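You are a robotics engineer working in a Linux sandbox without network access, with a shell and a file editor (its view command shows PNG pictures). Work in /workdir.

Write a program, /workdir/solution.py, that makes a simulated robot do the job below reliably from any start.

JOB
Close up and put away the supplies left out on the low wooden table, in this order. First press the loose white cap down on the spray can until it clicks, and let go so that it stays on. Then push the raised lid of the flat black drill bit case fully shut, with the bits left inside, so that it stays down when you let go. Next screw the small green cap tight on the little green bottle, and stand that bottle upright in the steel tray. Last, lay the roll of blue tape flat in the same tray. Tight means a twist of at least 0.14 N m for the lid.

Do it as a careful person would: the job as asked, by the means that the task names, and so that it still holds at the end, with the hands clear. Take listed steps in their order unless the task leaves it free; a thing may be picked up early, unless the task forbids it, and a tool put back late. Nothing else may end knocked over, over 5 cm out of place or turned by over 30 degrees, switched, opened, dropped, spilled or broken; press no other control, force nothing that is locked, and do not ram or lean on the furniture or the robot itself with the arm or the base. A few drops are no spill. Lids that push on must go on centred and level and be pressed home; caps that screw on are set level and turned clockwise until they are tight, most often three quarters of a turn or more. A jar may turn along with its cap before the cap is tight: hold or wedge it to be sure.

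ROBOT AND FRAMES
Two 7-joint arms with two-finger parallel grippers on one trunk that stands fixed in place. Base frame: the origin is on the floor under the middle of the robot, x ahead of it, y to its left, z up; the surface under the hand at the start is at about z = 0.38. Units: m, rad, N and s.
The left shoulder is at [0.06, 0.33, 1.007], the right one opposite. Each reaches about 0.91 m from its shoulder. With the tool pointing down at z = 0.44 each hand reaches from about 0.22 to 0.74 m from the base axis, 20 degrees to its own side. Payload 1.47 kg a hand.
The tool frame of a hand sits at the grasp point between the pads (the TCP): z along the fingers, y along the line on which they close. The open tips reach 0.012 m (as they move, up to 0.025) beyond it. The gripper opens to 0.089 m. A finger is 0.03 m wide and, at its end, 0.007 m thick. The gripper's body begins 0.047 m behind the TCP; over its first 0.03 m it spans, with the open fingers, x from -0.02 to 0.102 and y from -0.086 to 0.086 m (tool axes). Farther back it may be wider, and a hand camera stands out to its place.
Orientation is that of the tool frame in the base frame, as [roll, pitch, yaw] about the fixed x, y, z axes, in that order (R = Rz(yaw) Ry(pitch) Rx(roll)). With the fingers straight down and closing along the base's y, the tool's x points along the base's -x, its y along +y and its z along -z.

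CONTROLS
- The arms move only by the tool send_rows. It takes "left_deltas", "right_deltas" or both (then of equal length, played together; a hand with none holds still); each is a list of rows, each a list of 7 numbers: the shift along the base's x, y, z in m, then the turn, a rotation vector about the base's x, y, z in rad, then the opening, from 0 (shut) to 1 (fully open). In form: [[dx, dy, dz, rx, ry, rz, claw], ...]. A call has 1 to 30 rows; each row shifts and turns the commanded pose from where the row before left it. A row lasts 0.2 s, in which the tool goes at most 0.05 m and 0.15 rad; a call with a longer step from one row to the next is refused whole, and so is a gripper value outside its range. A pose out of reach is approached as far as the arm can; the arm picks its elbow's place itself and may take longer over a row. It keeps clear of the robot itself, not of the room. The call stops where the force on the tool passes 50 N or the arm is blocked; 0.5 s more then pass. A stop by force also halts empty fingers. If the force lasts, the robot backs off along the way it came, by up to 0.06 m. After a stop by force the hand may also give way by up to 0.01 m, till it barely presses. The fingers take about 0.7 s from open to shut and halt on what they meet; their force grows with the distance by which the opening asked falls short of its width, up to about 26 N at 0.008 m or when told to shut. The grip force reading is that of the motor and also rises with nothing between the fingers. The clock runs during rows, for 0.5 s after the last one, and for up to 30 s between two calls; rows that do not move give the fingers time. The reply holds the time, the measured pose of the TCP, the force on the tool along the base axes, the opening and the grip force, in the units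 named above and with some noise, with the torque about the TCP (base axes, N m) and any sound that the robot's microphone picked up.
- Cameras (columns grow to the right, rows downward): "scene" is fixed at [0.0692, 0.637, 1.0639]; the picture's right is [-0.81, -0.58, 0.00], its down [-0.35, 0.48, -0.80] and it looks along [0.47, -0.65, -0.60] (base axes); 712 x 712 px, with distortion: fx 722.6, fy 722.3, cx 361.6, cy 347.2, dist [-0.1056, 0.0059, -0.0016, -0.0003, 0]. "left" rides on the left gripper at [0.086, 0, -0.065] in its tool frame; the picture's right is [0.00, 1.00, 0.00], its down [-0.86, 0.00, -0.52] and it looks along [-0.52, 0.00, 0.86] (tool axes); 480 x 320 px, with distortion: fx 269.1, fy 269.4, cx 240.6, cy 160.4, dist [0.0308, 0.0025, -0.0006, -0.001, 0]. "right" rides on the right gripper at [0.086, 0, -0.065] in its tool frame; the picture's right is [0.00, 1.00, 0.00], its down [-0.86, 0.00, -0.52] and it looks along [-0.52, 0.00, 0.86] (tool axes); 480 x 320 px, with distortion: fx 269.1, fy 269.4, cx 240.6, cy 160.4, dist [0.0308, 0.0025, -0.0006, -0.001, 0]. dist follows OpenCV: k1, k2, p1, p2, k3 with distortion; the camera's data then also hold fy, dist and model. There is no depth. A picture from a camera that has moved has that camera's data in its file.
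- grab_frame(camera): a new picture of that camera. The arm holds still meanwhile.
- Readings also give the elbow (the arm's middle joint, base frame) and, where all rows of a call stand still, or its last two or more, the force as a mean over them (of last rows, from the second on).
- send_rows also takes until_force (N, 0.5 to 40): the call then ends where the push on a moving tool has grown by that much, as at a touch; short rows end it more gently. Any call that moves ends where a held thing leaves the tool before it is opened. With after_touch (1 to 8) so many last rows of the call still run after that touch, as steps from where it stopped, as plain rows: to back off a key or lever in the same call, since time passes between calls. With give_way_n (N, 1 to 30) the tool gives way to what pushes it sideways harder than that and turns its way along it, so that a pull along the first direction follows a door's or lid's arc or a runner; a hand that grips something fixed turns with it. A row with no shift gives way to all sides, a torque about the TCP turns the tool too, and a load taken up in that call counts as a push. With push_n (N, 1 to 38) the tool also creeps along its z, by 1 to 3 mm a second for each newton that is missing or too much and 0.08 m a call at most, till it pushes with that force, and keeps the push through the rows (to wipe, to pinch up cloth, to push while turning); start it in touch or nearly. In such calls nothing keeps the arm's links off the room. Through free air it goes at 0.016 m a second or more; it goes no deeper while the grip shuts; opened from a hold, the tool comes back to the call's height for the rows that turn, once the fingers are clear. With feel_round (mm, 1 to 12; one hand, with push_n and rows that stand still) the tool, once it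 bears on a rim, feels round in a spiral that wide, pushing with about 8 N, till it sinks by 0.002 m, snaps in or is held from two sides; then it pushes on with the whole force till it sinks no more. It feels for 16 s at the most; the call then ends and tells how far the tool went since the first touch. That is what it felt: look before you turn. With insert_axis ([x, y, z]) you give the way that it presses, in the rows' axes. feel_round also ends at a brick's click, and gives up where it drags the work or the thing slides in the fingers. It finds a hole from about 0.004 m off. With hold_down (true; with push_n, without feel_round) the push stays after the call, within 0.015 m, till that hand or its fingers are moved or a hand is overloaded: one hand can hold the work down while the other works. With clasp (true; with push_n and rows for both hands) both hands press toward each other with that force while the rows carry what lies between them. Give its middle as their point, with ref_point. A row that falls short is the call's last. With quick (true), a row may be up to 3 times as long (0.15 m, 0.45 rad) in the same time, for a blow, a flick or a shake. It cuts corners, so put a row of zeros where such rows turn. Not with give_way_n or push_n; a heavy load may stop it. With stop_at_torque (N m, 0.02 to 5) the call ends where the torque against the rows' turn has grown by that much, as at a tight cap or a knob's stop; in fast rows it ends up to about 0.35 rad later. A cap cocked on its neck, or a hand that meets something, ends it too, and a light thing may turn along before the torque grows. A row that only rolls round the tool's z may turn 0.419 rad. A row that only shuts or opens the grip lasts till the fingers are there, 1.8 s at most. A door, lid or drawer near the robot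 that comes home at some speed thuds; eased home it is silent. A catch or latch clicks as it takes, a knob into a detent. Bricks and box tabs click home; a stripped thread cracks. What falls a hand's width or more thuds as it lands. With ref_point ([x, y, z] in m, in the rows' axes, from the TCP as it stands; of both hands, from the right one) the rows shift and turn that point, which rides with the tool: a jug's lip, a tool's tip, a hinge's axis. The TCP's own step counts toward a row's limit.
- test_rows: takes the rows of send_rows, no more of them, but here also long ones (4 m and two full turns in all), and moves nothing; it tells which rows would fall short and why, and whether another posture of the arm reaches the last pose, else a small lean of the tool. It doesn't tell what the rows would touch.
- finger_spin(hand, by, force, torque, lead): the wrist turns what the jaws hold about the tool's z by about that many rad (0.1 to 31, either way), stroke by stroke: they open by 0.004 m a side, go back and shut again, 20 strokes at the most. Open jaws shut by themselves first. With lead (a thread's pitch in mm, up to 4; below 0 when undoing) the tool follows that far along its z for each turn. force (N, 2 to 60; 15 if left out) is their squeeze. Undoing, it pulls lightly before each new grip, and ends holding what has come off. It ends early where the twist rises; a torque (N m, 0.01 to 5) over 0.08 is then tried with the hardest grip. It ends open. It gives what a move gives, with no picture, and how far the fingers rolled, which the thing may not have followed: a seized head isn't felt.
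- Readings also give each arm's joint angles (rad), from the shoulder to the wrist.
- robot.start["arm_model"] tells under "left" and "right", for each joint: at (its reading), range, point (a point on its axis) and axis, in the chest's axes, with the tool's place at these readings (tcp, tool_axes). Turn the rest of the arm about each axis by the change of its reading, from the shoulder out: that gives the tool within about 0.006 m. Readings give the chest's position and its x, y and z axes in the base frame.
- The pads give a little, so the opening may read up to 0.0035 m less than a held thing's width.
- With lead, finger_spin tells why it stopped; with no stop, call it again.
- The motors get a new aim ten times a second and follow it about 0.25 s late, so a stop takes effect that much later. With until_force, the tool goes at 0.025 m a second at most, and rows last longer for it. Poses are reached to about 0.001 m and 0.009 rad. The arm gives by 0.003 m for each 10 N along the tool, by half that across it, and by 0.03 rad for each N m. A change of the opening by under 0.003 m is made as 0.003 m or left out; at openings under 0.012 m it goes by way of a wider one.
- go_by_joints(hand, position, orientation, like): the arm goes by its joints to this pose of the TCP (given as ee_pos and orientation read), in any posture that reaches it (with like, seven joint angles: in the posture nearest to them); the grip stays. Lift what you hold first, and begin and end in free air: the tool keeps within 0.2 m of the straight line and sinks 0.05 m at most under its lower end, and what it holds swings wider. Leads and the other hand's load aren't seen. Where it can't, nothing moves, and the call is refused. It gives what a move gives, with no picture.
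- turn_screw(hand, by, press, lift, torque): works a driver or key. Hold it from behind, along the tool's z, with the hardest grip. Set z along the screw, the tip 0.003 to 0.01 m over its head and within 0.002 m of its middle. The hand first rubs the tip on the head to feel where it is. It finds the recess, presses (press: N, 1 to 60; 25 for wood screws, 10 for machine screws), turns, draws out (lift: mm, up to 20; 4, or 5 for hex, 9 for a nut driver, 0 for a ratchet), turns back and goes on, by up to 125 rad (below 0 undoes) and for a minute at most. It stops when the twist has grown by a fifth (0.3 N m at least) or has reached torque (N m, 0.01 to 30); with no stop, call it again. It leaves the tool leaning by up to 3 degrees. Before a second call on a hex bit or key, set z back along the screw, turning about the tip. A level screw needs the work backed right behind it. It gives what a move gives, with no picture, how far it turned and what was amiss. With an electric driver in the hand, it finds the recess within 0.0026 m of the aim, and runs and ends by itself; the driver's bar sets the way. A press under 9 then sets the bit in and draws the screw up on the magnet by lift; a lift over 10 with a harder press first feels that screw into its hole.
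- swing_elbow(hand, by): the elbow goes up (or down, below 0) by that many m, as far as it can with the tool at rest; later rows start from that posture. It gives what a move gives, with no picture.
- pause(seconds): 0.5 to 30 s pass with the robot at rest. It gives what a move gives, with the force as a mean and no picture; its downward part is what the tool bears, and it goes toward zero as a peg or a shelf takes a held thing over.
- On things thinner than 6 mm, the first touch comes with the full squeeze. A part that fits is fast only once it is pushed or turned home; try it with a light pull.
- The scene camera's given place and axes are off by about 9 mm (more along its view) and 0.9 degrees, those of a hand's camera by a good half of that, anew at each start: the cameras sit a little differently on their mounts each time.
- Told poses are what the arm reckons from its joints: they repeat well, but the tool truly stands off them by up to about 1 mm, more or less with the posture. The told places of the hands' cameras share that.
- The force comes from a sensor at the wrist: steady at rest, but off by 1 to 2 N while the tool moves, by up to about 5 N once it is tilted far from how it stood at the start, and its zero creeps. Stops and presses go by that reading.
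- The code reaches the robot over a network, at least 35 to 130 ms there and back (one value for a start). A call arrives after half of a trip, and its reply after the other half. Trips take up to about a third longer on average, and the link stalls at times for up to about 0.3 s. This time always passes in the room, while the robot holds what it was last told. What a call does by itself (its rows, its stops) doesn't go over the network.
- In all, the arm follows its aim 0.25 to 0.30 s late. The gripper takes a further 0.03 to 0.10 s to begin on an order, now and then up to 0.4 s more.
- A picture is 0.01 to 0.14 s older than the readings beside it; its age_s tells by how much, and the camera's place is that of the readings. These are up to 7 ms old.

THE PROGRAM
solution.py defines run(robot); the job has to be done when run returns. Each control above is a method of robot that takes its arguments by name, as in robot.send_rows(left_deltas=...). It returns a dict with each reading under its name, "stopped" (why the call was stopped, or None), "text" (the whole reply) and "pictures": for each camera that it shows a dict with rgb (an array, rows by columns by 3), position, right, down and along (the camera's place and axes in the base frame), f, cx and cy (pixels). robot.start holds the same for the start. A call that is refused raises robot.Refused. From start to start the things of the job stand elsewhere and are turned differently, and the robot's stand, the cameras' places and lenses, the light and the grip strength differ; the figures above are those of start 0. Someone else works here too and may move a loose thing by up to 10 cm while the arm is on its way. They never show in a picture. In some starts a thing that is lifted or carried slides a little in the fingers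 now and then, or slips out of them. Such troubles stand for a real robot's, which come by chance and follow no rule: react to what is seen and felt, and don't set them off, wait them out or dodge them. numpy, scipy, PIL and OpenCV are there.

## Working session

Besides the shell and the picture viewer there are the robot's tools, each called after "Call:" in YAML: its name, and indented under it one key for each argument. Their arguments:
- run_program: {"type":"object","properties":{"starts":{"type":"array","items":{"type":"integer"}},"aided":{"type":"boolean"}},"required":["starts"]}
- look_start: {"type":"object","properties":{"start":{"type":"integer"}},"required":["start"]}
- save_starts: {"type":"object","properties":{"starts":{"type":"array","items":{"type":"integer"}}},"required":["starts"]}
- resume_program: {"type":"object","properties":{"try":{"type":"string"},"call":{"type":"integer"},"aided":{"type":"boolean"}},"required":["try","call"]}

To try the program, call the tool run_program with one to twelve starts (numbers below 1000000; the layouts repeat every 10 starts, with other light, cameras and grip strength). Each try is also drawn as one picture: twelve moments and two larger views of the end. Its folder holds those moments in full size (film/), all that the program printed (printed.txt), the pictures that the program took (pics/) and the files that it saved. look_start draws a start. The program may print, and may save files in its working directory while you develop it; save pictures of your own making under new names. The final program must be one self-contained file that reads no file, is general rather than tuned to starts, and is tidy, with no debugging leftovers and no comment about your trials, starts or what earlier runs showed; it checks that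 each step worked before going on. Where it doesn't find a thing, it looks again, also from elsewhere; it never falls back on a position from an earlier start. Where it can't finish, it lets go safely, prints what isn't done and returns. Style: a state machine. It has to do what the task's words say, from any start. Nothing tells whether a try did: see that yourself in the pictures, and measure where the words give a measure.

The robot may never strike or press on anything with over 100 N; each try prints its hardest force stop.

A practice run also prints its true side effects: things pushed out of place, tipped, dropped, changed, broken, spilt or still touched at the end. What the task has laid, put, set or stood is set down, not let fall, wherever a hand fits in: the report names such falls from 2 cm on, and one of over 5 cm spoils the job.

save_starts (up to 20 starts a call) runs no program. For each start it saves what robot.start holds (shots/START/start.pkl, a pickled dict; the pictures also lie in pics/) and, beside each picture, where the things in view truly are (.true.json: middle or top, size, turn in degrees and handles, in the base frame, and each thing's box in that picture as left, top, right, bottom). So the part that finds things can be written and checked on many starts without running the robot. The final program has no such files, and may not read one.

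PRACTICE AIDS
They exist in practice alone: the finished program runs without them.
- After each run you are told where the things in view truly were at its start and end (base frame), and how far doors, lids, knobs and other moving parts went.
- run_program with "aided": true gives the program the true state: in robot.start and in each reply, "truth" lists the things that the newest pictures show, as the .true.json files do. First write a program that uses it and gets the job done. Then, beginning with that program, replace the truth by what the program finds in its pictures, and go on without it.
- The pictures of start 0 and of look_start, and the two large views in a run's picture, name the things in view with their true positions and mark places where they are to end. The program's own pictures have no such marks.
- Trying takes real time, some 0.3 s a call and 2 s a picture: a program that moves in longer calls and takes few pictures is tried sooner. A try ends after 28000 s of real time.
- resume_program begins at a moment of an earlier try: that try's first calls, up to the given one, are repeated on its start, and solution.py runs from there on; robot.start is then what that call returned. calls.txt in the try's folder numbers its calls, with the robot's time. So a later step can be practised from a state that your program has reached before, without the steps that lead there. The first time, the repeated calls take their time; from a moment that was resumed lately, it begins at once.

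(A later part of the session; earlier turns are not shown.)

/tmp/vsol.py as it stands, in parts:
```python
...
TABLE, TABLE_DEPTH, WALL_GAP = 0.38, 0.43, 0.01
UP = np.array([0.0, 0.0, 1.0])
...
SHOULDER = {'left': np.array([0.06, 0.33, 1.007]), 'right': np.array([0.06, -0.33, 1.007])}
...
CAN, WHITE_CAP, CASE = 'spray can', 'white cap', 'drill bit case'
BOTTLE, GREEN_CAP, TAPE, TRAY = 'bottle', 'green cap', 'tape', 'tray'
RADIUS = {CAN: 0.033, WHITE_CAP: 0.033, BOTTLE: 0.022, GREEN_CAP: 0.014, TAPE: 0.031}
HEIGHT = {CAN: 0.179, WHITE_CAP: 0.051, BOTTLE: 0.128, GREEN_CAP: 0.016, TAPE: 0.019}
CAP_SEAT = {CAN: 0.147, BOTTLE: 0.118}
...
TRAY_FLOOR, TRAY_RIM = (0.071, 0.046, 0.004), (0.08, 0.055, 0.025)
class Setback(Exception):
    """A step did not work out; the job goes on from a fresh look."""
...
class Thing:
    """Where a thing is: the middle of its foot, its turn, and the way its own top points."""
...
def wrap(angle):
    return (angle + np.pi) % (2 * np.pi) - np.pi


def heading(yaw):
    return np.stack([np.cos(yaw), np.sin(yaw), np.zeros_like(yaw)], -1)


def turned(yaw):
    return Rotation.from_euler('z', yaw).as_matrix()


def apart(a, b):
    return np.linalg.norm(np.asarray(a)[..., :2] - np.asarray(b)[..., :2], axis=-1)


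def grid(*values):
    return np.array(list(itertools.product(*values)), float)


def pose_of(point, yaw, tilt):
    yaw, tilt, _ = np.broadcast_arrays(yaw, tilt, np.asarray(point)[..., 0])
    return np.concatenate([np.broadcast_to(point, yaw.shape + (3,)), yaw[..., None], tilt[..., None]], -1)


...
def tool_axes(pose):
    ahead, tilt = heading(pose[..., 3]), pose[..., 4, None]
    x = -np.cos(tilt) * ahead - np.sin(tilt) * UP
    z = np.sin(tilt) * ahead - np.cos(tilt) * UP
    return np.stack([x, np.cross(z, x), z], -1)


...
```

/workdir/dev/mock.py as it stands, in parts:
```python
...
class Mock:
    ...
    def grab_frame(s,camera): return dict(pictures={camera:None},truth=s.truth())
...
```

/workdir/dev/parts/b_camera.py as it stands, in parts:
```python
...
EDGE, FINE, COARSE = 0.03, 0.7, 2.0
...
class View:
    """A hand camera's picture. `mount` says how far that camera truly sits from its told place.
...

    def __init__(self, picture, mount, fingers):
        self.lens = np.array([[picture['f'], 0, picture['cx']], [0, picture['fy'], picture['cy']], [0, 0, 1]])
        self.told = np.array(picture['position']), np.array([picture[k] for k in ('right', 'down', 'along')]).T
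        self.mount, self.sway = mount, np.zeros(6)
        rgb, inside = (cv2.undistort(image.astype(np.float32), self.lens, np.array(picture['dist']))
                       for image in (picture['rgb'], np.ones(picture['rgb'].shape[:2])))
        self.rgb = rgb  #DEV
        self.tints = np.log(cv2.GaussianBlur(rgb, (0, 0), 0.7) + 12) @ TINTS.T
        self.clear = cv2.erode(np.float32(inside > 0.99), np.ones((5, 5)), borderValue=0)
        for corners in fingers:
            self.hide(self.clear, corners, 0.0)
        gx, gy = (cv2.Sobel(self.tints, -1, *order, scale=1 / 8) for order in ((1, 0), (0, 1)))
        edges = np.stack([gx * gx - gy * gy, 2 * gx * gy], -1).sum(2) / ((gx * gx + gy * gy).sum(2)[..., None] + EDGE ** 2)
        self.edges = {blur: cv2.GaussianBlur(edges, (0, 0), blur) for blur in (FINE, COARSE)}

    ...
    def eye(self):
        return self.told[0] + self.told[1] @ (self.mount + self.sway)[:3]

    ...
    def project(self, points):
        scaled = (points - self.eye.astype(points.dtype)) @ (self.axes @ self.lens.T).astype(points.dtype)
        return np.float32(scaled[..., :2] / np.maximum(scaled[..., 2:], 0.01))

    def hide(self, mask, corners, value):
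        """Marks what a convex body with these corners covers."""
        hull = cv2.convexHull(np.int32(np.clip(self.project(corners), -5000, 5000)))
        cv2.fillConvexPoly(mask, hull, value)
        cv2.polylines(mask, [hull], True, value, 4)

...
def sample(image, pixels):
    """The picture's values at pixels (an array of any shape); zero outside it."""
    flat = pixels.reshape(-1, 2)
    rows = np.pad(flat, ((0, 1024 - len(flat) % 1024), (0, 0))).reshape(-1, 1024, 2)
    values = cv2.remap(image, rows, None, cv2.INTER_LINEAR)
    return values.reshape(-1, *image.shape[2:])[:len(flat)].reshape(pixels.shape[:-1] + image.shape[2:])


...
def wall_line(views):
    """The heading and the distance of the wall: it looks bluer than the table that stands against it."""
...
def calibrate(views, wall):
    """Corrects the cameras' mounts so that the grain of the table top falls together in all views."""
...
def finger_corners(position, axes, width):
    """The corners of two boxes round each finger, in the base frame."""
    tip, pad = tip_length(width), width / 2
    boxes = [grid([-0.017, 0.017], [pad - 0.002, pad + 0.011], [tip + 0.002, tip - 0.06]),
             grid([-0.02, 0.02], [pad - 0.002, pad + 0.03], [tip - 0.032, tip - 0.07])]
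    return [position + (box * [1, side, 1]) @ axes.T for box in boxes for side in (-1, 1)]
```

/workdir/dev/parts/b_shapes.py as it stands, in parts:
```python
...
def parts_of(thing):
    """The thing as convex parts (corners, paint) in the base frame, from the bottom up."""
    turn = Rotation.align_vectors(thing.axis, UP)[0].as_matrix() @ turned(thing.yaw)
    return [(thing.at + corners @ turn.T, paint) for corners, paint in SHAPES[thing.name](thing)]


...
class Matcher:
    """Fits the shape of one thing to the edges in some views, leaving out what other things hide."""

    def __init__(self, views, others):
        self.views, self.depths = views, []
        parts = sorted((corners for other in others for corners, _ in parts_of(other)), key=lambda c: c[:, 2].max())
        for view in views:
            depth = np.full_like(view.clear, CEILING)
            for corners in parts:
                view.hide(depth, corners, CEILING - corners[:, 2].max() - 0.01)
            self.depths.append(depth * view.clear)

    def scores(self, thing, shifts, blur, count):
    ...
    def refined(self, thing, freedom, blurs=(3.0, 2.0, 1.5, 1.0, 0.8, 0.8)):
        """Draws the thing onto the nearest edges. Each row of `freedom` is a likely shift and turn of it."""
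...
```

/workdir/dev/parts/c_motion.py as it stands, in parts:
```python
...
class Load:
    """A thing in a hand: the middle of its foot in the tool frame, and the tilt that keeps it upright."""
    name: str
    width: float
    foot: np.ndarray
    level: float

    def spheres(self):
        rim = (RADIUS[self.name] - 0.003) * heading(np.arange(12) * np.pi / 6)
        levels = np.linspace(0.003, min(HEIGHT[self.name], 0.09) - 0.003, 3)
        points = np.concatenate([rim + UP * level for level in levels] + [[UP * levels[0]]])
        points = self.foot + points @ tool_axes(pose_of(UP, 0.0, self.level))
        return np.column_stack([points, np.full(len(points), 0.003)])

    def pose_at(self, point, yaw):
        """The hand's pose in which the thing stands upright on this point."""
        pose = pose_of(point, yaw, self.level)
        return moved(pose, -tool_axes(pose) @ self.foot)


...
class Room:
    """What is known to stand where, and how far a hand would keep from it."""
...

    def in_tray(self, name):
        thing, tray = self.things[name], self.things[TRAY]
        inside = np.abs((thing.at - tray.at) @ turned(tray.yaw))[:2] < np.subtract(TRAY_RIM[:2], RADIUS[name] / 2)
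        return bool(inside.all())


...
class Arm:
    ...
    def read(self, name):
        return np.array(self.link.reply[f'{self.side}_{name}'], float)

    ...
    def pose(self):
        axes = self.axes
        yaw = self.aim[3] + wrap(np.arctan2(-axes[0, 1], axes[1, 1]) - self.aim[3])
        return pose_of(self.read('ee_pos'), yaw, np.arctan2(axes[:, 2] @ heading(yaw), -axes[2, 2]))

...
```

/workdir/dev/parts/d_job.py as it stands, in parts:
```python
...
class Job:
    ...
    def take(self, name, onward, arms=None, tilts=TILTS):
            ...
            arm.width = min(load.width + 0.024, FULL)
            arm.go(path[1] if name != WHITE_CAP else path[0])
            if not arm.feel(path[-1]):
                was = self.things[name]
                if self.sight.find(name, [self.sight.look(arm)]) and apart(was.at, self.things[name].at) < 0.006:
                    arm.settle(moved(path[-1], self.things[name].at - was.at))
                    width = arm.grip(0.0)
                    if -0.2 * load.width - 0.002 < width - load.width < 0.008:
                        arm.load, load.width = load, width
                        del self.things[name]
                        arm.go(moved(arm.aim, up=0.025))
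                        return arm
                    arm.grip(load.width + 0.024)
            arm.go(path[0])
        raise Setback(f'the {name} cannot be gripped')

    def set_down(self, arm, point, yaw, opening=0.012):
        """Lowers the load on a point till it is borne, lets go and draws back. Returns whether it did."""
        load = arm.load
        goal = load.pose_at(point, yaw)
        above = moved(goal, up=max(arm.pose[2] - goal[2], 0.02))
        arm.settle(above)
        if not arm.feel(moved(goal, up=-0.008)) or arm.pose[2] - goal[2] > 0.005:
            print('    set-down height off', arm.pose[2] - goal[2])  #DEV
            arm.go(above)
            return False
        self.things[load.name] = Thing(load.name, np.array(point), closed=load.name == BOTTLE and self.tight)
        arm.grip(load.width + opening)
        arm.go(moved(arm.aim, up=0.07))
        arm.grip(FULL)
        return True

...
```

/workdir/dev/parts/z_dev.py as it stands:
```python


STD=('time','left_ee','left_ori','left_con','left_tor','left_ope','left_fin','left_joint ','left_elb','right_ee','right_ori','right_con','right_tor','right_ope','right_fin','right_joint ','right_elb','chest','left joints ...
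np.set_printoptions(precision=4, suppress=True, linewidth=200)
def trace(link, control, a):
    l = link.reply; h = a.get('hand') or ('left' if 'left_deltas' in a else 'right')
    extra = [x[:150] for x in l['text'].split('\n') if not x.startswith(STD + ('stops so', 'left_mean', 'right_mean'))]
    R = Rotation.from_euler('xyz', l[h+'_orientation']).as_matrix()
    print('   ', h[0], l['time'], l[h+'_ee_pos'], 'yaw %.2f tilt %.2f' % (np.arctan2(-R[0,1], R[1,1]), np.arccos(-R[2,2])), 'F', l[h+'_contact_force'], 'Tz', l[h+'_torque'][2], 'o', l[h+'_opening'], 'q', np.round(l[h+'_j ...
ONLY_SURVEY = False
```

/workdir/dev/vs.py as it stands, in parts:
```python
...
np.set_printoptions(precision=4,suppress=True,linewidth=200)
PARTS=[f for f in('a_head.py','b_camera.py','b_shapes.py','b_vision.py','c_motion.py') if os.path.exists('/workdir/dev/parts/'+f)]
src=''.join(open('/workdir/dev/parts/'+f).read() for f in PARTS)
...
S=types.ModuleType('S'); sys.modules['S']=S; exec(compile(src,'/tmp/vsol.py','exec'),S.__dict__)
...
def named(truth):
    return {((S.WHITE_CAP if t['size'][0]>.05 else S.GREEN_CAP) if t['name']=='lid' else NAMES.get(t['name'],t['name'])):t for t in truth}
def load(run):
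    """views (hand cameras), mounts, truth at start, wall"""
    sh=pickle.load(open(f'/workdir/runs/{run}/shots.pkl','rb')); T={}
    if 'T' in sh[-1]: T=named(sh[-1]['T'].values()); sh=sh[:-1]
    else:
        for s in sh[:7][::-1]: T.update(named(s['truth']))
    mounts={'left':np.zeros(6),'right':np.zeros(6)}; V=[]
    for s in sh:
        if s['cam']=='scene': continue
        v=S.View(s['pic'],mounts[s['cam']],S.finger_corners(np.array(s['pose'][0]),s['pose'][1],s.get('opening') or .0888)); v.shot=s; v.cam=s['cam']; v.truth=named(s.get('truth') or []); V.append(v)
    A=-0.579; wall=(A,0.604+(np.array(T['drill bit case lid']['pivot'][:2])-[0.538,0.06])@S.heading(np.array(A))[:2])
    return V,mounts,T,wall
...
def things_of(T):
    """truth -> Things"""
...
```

View /workdir/pics/m0.png

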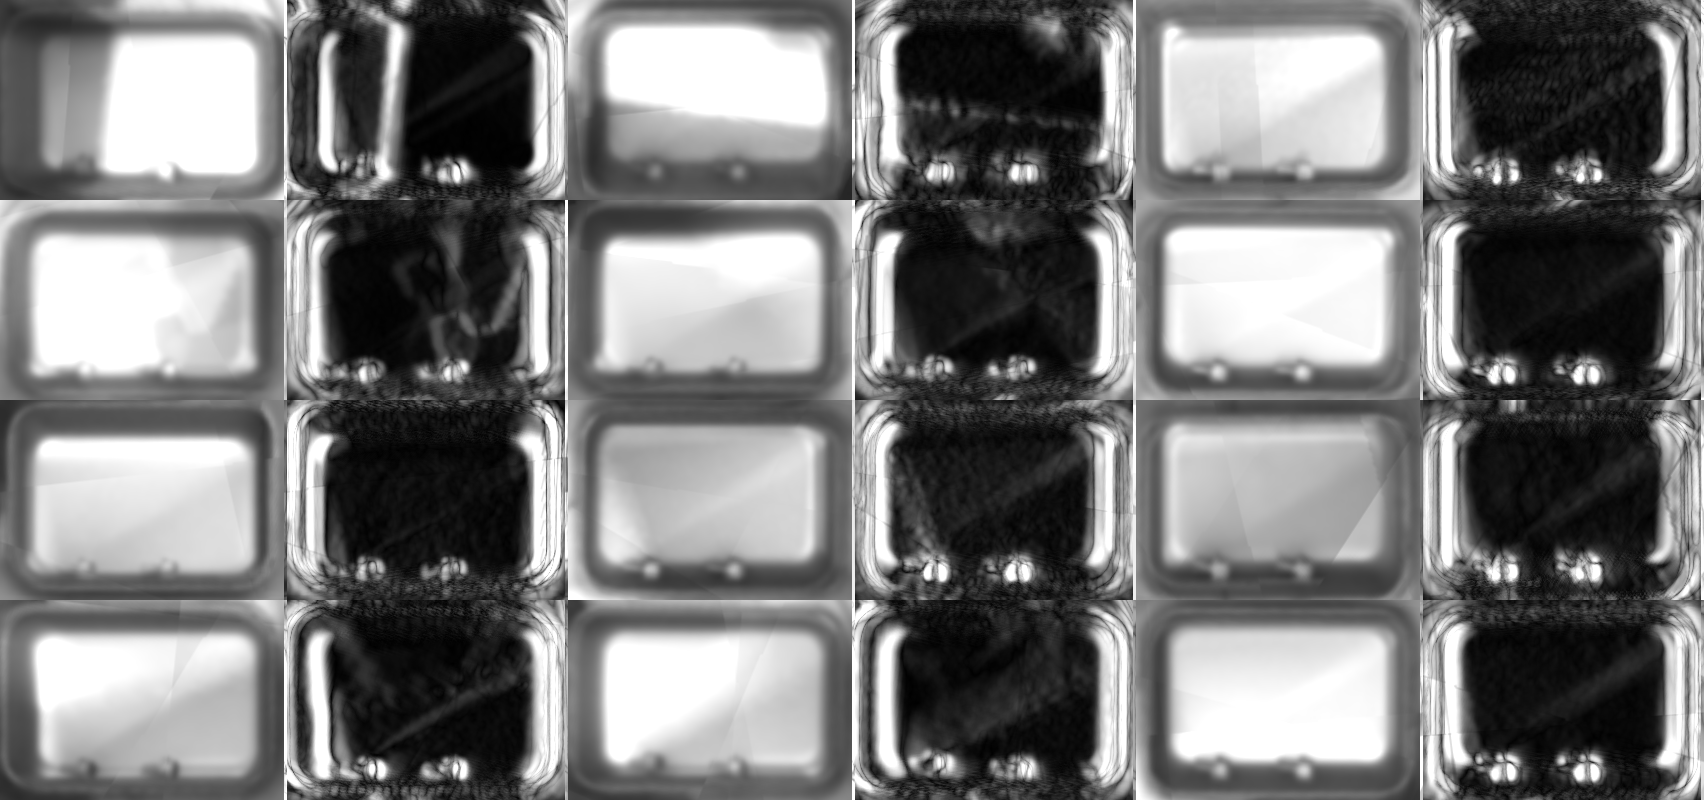

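```bash
cd /workdir/dev && cat > parts/b_vision.py <<'E'


# ---------------------------------------------------------------- sight

LEAST_SCORE = {TRAY: 0.36, CAN: 0.36, BOTTLE: 0.38, CASE: 0.5, TAPE: 0.5, GREEN_CAP: 0.45, WHITE_CAP: 0.4}
LID_ANGLES = (0.0, 0.25, 0.6, 1.0, 1.4, 1.75, 2.05)
SLIDING = np.diag([0.01, 0.01, 0, 0, 0, 0.1])[[0, 1, 5]]


def states_of(thing):
    """The thing open and closed, as far as it can be either."""
    if thing.name == CASE:
        return [replace(thing, lid=lid, closed=lid == 0) for lid in LID_ANGLES]
    return [replace(thing, closed=closed) for closed in ((False, True) if thing.name in CAP_SEAT else (False,))]


class Sight:
    """Takes pictures with the hands' cameras and keeps what the room knows up to date."""

    def __init__(self, robot, room):
        self.robot, self.room, self.things = robot, room, room.things
        self.mounts = {side: np.zeros(6) for side in SHOULDER}
        self.latest = None

    def look(self, arm):
        reply = self.robot.grab_frame(camera=arm.side)
        self.latest = View(reply['pictures'][arm.side], self.mounts[arm.side],
                           finger_corners(arm.pose[:3], arm.axes, arm.read('opening')))
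        self.latest.load = arm.load and arm.load.as_thing(arm.pose[:3], arm.axes)
        record(self, arm, reply)  #DEV
        return self.latest

    def find_wall(self, views):
        self.room.wall = self.room.wall or wall_line(views)
        if not self.room.wall:
            raise Setback('the back edge of the table is not to be seen')

    def places(self, middle, reach, step):
        """Points round a middle at which a thing could stand, on the table or in the tray."""
        offsets = np.arange(-(reach // step), reach // step + 1) * step
        places = grid(middle[0] + offsets, middle[1] + offsets, [TABLE])
        depth = self.room.wall[1] - places @ heading(self.room.wall[0])
        places = places[(apart(places, middle) < reach) & (depth > 0) & (depth < TABLE_DEPTH + 0.02) & (places[:, 0] > 0.18)]
        return places

    def locate(self, name, views, middle, reach, was=None):
        """The best fit of a thing within reach of a place, and its score. With `was`, it is turned much like that."""
        matcher = Matcher(views, [thing for thing in self.things.values() if thing.name not in (name, TRAY)])
        step = (0.017 if name in (CASE, TRAY) else 0.014) * (min(view.eye[2] for view in views) - TABLE - HEIGHT.get(name, 0) / 2)
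        yaws = {TRAY: np.arange(20) * np.pi / 20, CASE: np.arange(24) * np.pi / 12}.get(name, [0.0])
        if was and len(yaws) > 1:
            yaws = was.yaw + np.array([-0.1, 0.0, 0.1])
        variants = [replace(state, yaw=yaw) for state in states_of(Thing(name, np.zeros(3)))[::5 if name == CASE else 1] for yaw in yaws]
        places = self.places(middle, reach, step)
        if name != TRAY and TRAY in self.things:
            places[:, 2] += TRAY_FLOOR[2] * self.room.over_tray(places)
        guesses = matcher.guesses(variants, places, step, 3 if was else 6) if len(places) else []
        freedom = SLIDING[:3 if len(yaws) > 1 else 2]
        best = max((matcher.refined(guess, freedom) for guess in guesses + [was] * bool(was)), key=matcher.score, default=None)
        if not best:
            return None, 0.0
        fits = [matcher.refined(state, freedom) for state in states_of(best)]
        best = max(fits, key=matcher.score)
        report(self, views, best, [matcher.score(fit) for fit in fits], reach)  #DEV
        return best, matcher.score(best)

    def note(self, thing, score):
        if score < LEAST_SCORE[thing.name] if thing else True:
            return False
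        if thing.name == TRAY and TRAY in self.things:
            thing.yaw = self.things[TRAY].yaw + wrap(2 * (thing.yaw - self.things[TRAY].yaw)) / 2
        self.things[thing.name] = thing
        return True

    def find(self, name, views, anywhere=False):
        """Looks for a thing where it was and then all round there. Returns whether it was found."""
        was = self.things[name]
        thing, score = self.locate(name, views, was.at, 0.012, was)
        if anywhere or score < LEAST_SCORE[name] + 0.08:
            elsewhere, other_score = self.locate(name, views, was.at, 0.14)
            if other_score > score + 0.05:
                thing, score = elsewhere, other_score - 0.05
        return self.note(thing, score)

    def survey(self, views):
        """Finds everything on the table anew."""
        first = not self.room.footprints
        if first:
            calibrate(views, self.room.wall)
            self.room.wall = wall_line(views) or self.room.wall
        for name in set(self.things) - {TRAY}:
            del self.things[name]
        missing = [name for name in LEAST_SCORE if not self.note(*self.locate(name, views, (0.45, 0.0), 0.65))]
        for body, cap in ((CAN, WHITE_CAP), (BOTTLE, GREEN_CAP)):
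            if body in self.things and cap in self.things:
                self.things[body].closed = False
            elif body in self.things and self.things[body].closed:
                missing.remove(cap)
        if missing:
            raise Setback(f'the {missing[0]} is not to be seen')
        if first:
            self.room.footprints = [thing.at for thing in self.things.values()]
            self.room.bolts = self.bolts(views)

    def bolts(self, views):
        """Places along the tray's long walls, in its own frame, where small parts break up their straight edges."""
        tray, along = self.things[TRAY], np.arange(-0.058, 0.0581, 0.002)
        local = np.array([[grid(along, [side * y], [0.012]) for y in (0.042, 0.024)] for side in (-1, 1)])
        rough, seen = 0.0, 1e-6
        for view in views:
            pixels = view.project(tray.at + local @ turned(tray.yaw).T)
            grey, clear = sample(view.tints, pixels)[..., 0], sample(view.clear, pixels).min(-1, keepdims=True)
            rough, seen = rough + clear * np.tanh(np.abs(np.gradient(grey, axis=-1)) / 0.1), seen + clear
        excess = cv2.blur(-np.diff(rough / seen, axis=1)[:, 0], (7, 1))
        print('    bolts', excess.max(1))  #DEV
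        return list(local[:, 0, ::5][excess[:, ::5] > max(0.6 * excess.max(), 0.15)] * [1, 1, 0])

    def inspect_load(self, arm, view):
        """Measures how the load lies in the hand."""
        position, axes, held = arm.pose[:3], arm.axes, view.load
        ahead, across = heading(arm.pose[3]), axes[:, 1]
        matcher = Matcher([view], [], arm.load.name)
        shifts = np.pad([0.002 * ahead, 0.002 * across, 0.0002 * UP], ((0, 0), (0, 3)))
        firm = matcher.refined(held, shifts)
        freedom = np.vstack([shifts * [[4], [1], [40]], np.append(np.zeros(3), 0.15 * across)])
        starts = [replace(held, at=held.at + shift) for shift in np.array([ahead, UP]).T.dot(grid(*[np.arange(-0.016, 0.017, 0.002)] * 2).T).T]
        scores = matcher.scores(held, [start.at - held.at for start in starts], COARSE, 80)
        loose = max((matcher.refined(starts[i], freedom) for i in np.argsort(-scores)[:4]), key=matcher.score)
        best = loose if matcher.score(loose) > matcher.score(firm) + 0.08 else firm
        report_load(self, arm, view, held, firm, loose, matcher)  #DEV
        if matcher.score(best) > 0.3:
            arm.load.foot = (best.at - position) @ axes
            arm.load.level = arm.pose[4] - np.arcsin(best.axis @ ahead) * -1
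E
python3 - <<'E'
p='/workdir/dev/parts/b_shapes.py'; s=open(p).read()
def rep(a,b):
    global s
    assert s.count(a)==1,(s.count(a),a)
    s=s.replace(a,b)
rep("def __init__(self, views, others):","def __init__(self, views, others, held=None):")
rep("""            self.depths.append(depth * view.clear)
""","""            for corners, _ in parts_of(view.load) if view.load and not held else ():
                view.hide(depth, corners, 0.0)
            self.depths.append(depth * view.clear)
""")
open(p,'w').write(s)
p='/workdir/dev/parts/b_camera.py'; s=open(p).read()
rep("def __init__(self, picture, mount, fingers):","def __init__(self, picture, mount, fingers, load=None):")
rep("self.mount, self.sway = mount, np.zeros(6)","self.mount, self.sway, self.load = mount, np.zeros(6), load")
open(p,'w').write(s)
p='/workdir/dev/parts/b_vision.py'; s=open(p).read()
rep("""        self.latest = View(reply['pictures'][arm.side], self.mounts[arm.side],
                           finger_corners(arm.pose[:3], arm.axes, arm.read('opening')))
        self.latest.load = arm.load and arm.load.as_thing(arm.pose[:3], arm.axes)
""","""        self.latest = View(reply['pictures'][arm.side], self.mounts[arm.side],
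                           finger_corners(arm.pose[:3], arm.axes, arm.read('opening')), arm.load and arm.load.held(arm))
""")
rep("arm.pose[4] - np.arcsin(best.axis @ ahead) * -1","arm.pose[4] + np.arcsin(best.axis @ ahead)")
open(p,'w').write(s)
p='/workdir/dev/parts/c_motion.py'; s=open(p).read()
rep("""    level: float

""","""    level: float
    closed: bool = False

    def held(self, arm):
        \"\"\"The thing as that arm now holds it.\"\"\"
        axis = arm.axes @ tool_axes(pose_of(UP, 0.0, self.level))[2]
        return Thing(self.name, arm.pose[:3] + arm.axes @ self.foot, axis=axis, closed=self.closed)

""")
rep("""    def in_tray(self, name):
        thing, tray = self.things[name], self.things[TRAY]
        inside = np.abs((thing.at - tray.at) @ turned(tray.yaw))[:2] < np.subtract(TRAY_RIM[:2], RADIUS[name] / 2)
        return bool(inside.all())
""","""    def over_tray(self, places, margin=0.0):
        tray = self.things[TRAY]
        return (np.abs((places - tray.at) @ turned(tray.yaw))[..., :2] < np.subtract(TRAY_FLOOR[:2], margin)).all(-1)

    def in_tray(self, name):
        return bool(self.over_tray(self.things[name].at, RADIUS[name] - 0.006))
""")
open(p,'w').write(s)
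p='/workdir/dev/parts/d_job.py'; s=open(p).read()
rep("""                        arm.load, load.width = load, width
                        del self.things[name]
""","""                        arm.load = replace(load, width=width, closed=self.things.pop(name).closed)
""")
rep("closed=load.name == BOTTLE and self.tight)","closed=load.closed)")
open(p,'w').write(s)
E
cat >> parts/z_dev.py <<'E'
import pickle
SHOTS, TRUE = [], {}
TNAMES = {'spray can': CAN, 'empty oil bottle': BOTTLE, 'insulating tape': TAPE, 'parts tray': TRAY}
def record(sight, arm, r):
    SHOTS.append(dict(cam=arm.side, pic=r['pictures'][arm.side], truth=r.get('truth'), pose=(arm.pose[:3], arm.axes), opening=float(arm.read('opening')), load=arm.load and arm.load.name, held=arm.load and vars(arm.load.held(arm)), tag='', mount=sight.mounts[arm.side].copy(), known={n: dict(vars(t)) for n, t in sight.things.items()}))
    pickle.dump(SHOTS[-1], open('shots.seq', 'ab'))
    print('    look', len(SHOTS) - 1)
    for t in r.get('truth') or []:
        n = (WHITE_CAP if max(t['size']) > 0.04 else GREEN_CAP) if t['name'] == 'lid' else TNAMES.get(t['name'], t['name'])
        if n in RADIUS and n in TRUE and (apart(t['centre'], TRUE[n]['centre']) > 0.004 and not (arm.load and arm.load.name == n) or abs(t['tilt'] - TRUE[n]['tilt']) > 1): print('    truth', n, t['centre'], 'tilt', t['tilt'])
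        TRUE[n] = t
def report(sight, views, best, scores, reach):
    t = TRUE.get(best.name)
    print('    SEE', best.name, 'reach', reach, best.at, 'yaw %.2f' % best.yaw * (best.name in (CASE, TRAY)), 'closed' * best.closed, np.round(scores, 2), '' if t is None else 'err %s' % np.round(1000 * (best.at - t['centre'])[:2], 1))
def report_load(sight, arm, view, held, firm, loose, m):
    t = TRUE.get(held.name); R = turned(arm.pose[3])
    print('    HELD', held.name, 'firm %.2f' % m.score(firm), np.round(1000 * (firm.at - held.at) @ R, 1), 'loose %.2f' % m.score(loose), np.round(1000 * (loose.at - held.at) @ R, 1), 'lean %.2f' % (loose.axis @ R[:, 0]), '' if t is None else 'true %s tilt %s' % (np.round(1000 * (t['centre'] - held.at - UP * t['size'][2] / 2) @ R, 1), t['tilt']))
E
python3 - <<'E'
p='/workdir/dev/vs.py'; s=open(p).read()
s=s.replace("'b_vision.py','c_motion.py')","'b_vision.py','c_motion.py','z_dev.py')")
s=s.replace("""    sh=pickle.load(open(f'/workdir/runs/{run}/shots.pkl','rb')); T={}
""","""    sh=shots(run); T={}
""").replace("T.update(named(s['truth']))","T.update(named(s['truth'] or []))")
s=s.replace("def load(run):","""def shots(run):
    d=f'/workdir/runs/{run}/'
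    if os.path.exists(d+'shots.pkl'): return pickle.load(open(d+'shots.pkl','rb'))
    f=open(d+'shots.seq','rb'); out=[]
    while f.peek(1): out.append(pickle.load(f))
    return out
def load(run):""")
s=s.replace("v.shot=s;","v.shot=s; v.load=s.get('held') and S.Thing(**s['held']);")
s=s.replace("    A=-0.579; wall=(A,","    A=-0.579; wall=T and (A,")
open(p,'w').write(s)
E
cat > v6.py <<'E'
from vs import *
import multiprocessing as mp
cv2.setNumThreads(1)
def one(r):
    V,M,T,wall=load(r); V=V[2:8] if '022' in r else V[:6]; out=[r[4:]]; S.print=lambda *a: out.append('bolts %s'%np.round(a[1],2)) if 'bolts' in a[0] else None
    room=S.Room(); sg=S.Sight(None,room); t=time.time(); TH=things_of(T)
    def rp(s,v,b,sc,re): out.append('%s %s (%.1f %.1f)'%(b.name[:3],'/'.join('%.2f'%x for x in (sorted(sc)[::-1][:2])),*(1000*(b.at-TH[b.name].at)[:2]))+'C'*b.closed)
    S.report=rp
    try: sg.find_wall(V[:2]); sg.survey(V)
    except S.Setback as e: out.append(str(e))
    flip=np.cos(room.things[S.TRAY].yaw-TH[S.TRAY].yaw)
    return ' '.join(out)+' '+' '.join('%.0f%s'%(b[0]*flip*1000,'' if b[1]*flip>0 else '!') for b in room.bolts)+' %.0fs'%(time.time()-t)
with mp.Pool(2) as P:
    for o in P.imap(one,[f'022_start{k}' for k in range(12)] if len(sys.argv)<2 else sys.argv[1:]): print(o,flush=True)
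E
OMP_NUM_THREADS=1 python3 v6.py 2>&1 | tail -20
```

```text
start0 tra 0.57 (-0.1 1.1) spr 0.60/0.46 (-0.5 1.6) bot 0.50/0.48 (2.0 2.7) dri 0.77/0.55 (0.6 1.1) tap 0.84 (1.0 0.7) gre 0.78 (0.6 0.6) whi 0.72 (-0.0 1.1) bolts [0.21 0.79] 12 22 45s
start1 tra 0.57 (-0.3 2.0) spr 0.61/0.42 (-1.9 2.2) bot 0.74/0.62 (-2.0 0.7) dri 0.77/0.57 (-0.1 1.2) tap 0.85 (0.3 0.7) gre 0.78 (-0.1 -0.2) whi 0.67 (-0.5 2.9) bolts [0.41 0.74] -38 -28 12 22 46s
start2 tra 0.61 (-0.2 -0.7) spr 0.63/0.46 (-0.7 -0.4) bot 0.65/0.55 (0.6 -1.4) dri 0.75/0.65 (0.4 -0.8) tap 0.88 (0.4 -0.5) gre 0.79 (0.7 -1.1) whi 0.69 (-0.5 -0.6) bolts [0.56 0.47] 18 8 -32 -42 58! 47s
start3 tra 0.57 (0.7 -0.8) spr 0.59/0.44 (0.1 -0.7) bot 0.69/0.59 (2.8 1.1) dri 0.72/0.64 (1.2 -0.2) tap 0.88 (1.0 0.1) gre 0.79 (1.6 0.5) whi 0.61 (0.9 -0.3) bolts [0.58 0.13] 18 8 -32 -42 43s
start4 tra 0.60 (-0.6 0.2) spr 0.60/0.43 (-0.8 -1.3) bot 0.71/0.61 (0.6 -1.5) dri 0.73/0.63 (0.2 -0.9) tap 0.88 (0.4 -0.5) gre 0.78 (1.3 -0.8) whi 0.63 (-0.9 0.1) bolts [0.52 0.25] 18 8 -2 -32 -42 46s
start5 tra 0.64 (-0.9 -0.4) spr 0.67/0.46 (0.4 -0.7) bot 0.67/0.62 (1.5 0.6) dri 0.76/0.64 (0.1 -0.5) tap 0.88 (-0.4 -0.1) gre 0.79 (0.3 0.5) whi 0.69 (-1.0 -1.3) bolts [0.15 0.81] -38 -28 12 22 49s
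start6 tra 0.66 (-0.4 -0.6) spr 0.65/0.44 (-1.0 0.7) bot 0.70/0.61 (-2.4 -0.0) dri 0.75/0.59 (-1.1 -0.1) tap 0.86 (-0.7 -0.3) gre 0.77 (-2.2 -1.5) whi 0.69 (0.4 0.3) bolts [0.51 0.12] 18 8 -32 -42 49s
start7 tra 0.59 (0.2 -0.7) spr 0.57/0.38 (0.8 0.3) bot 0.56/0.42 (-1.6 0.7) dri 0.71/0.60 (-0.1 -0.5) tap 0.88 (-0.3 -1.3) gre 0.80 (-0.9 -1.1) whi 0.64 (1.4 -0.5) bolts [0.15 0.81] -28 12 22 47s
start8 tra 0.59 (0.5 0.4) spr 0.62/0.52 (0.1 0.6) bot 0.71/0.69 (1.1 -0.2) dri 0.78/0.65 (0.1 0.4) tap 0.86 (0.2 -0.1) gre 0.78 (-0.1 -0.1) whi 0.62 (0.7 0.2) bolts [0.37 0.77] -38 -28 12 22 51s
start9 tra 0.62 (-0.2 -0.6) spr 0.58/0.40 (0.4 0.6) bot 0.69/0.63 (-0.7 0.3) dri 0.76/0.61 (0.1 0.1) tap 0.88 (-0.0 -0.5) gre 0.79 (-0.7 -0.3) whi 0.58 (0.9 -0.2) bolts [0.72 0.23] 18 -22 -32 49s
start10 tra 0.60 (-0.1 -0.9) spr 0.58/0.47 (2.7 0.6) bot 0.63/0.53 (0.1 1.1) dri 0.75/0.58 (-0.1 0.6) tap 0.87 (-0.7 -0.4) gre 0.78 (-1.8 0.5) whi 0.65 (1.5 -0.6) bolts [0.7  0.32] 28 18 48s
start11 tra 0.64 (0.5 0.3) spr 0.66/0.47 (-0.5 1.4) bot 0.75/0.66 (-0.9 0.4) dri 0.76/0.59 (0.1 0.4) tap 0.88 (0.4 -0.4) gre 0.77 (-0.2 -0.7) whi 0.69 (1.0 1.2) bolts [0.26 0.79] -38 -28 12 22 49s
```

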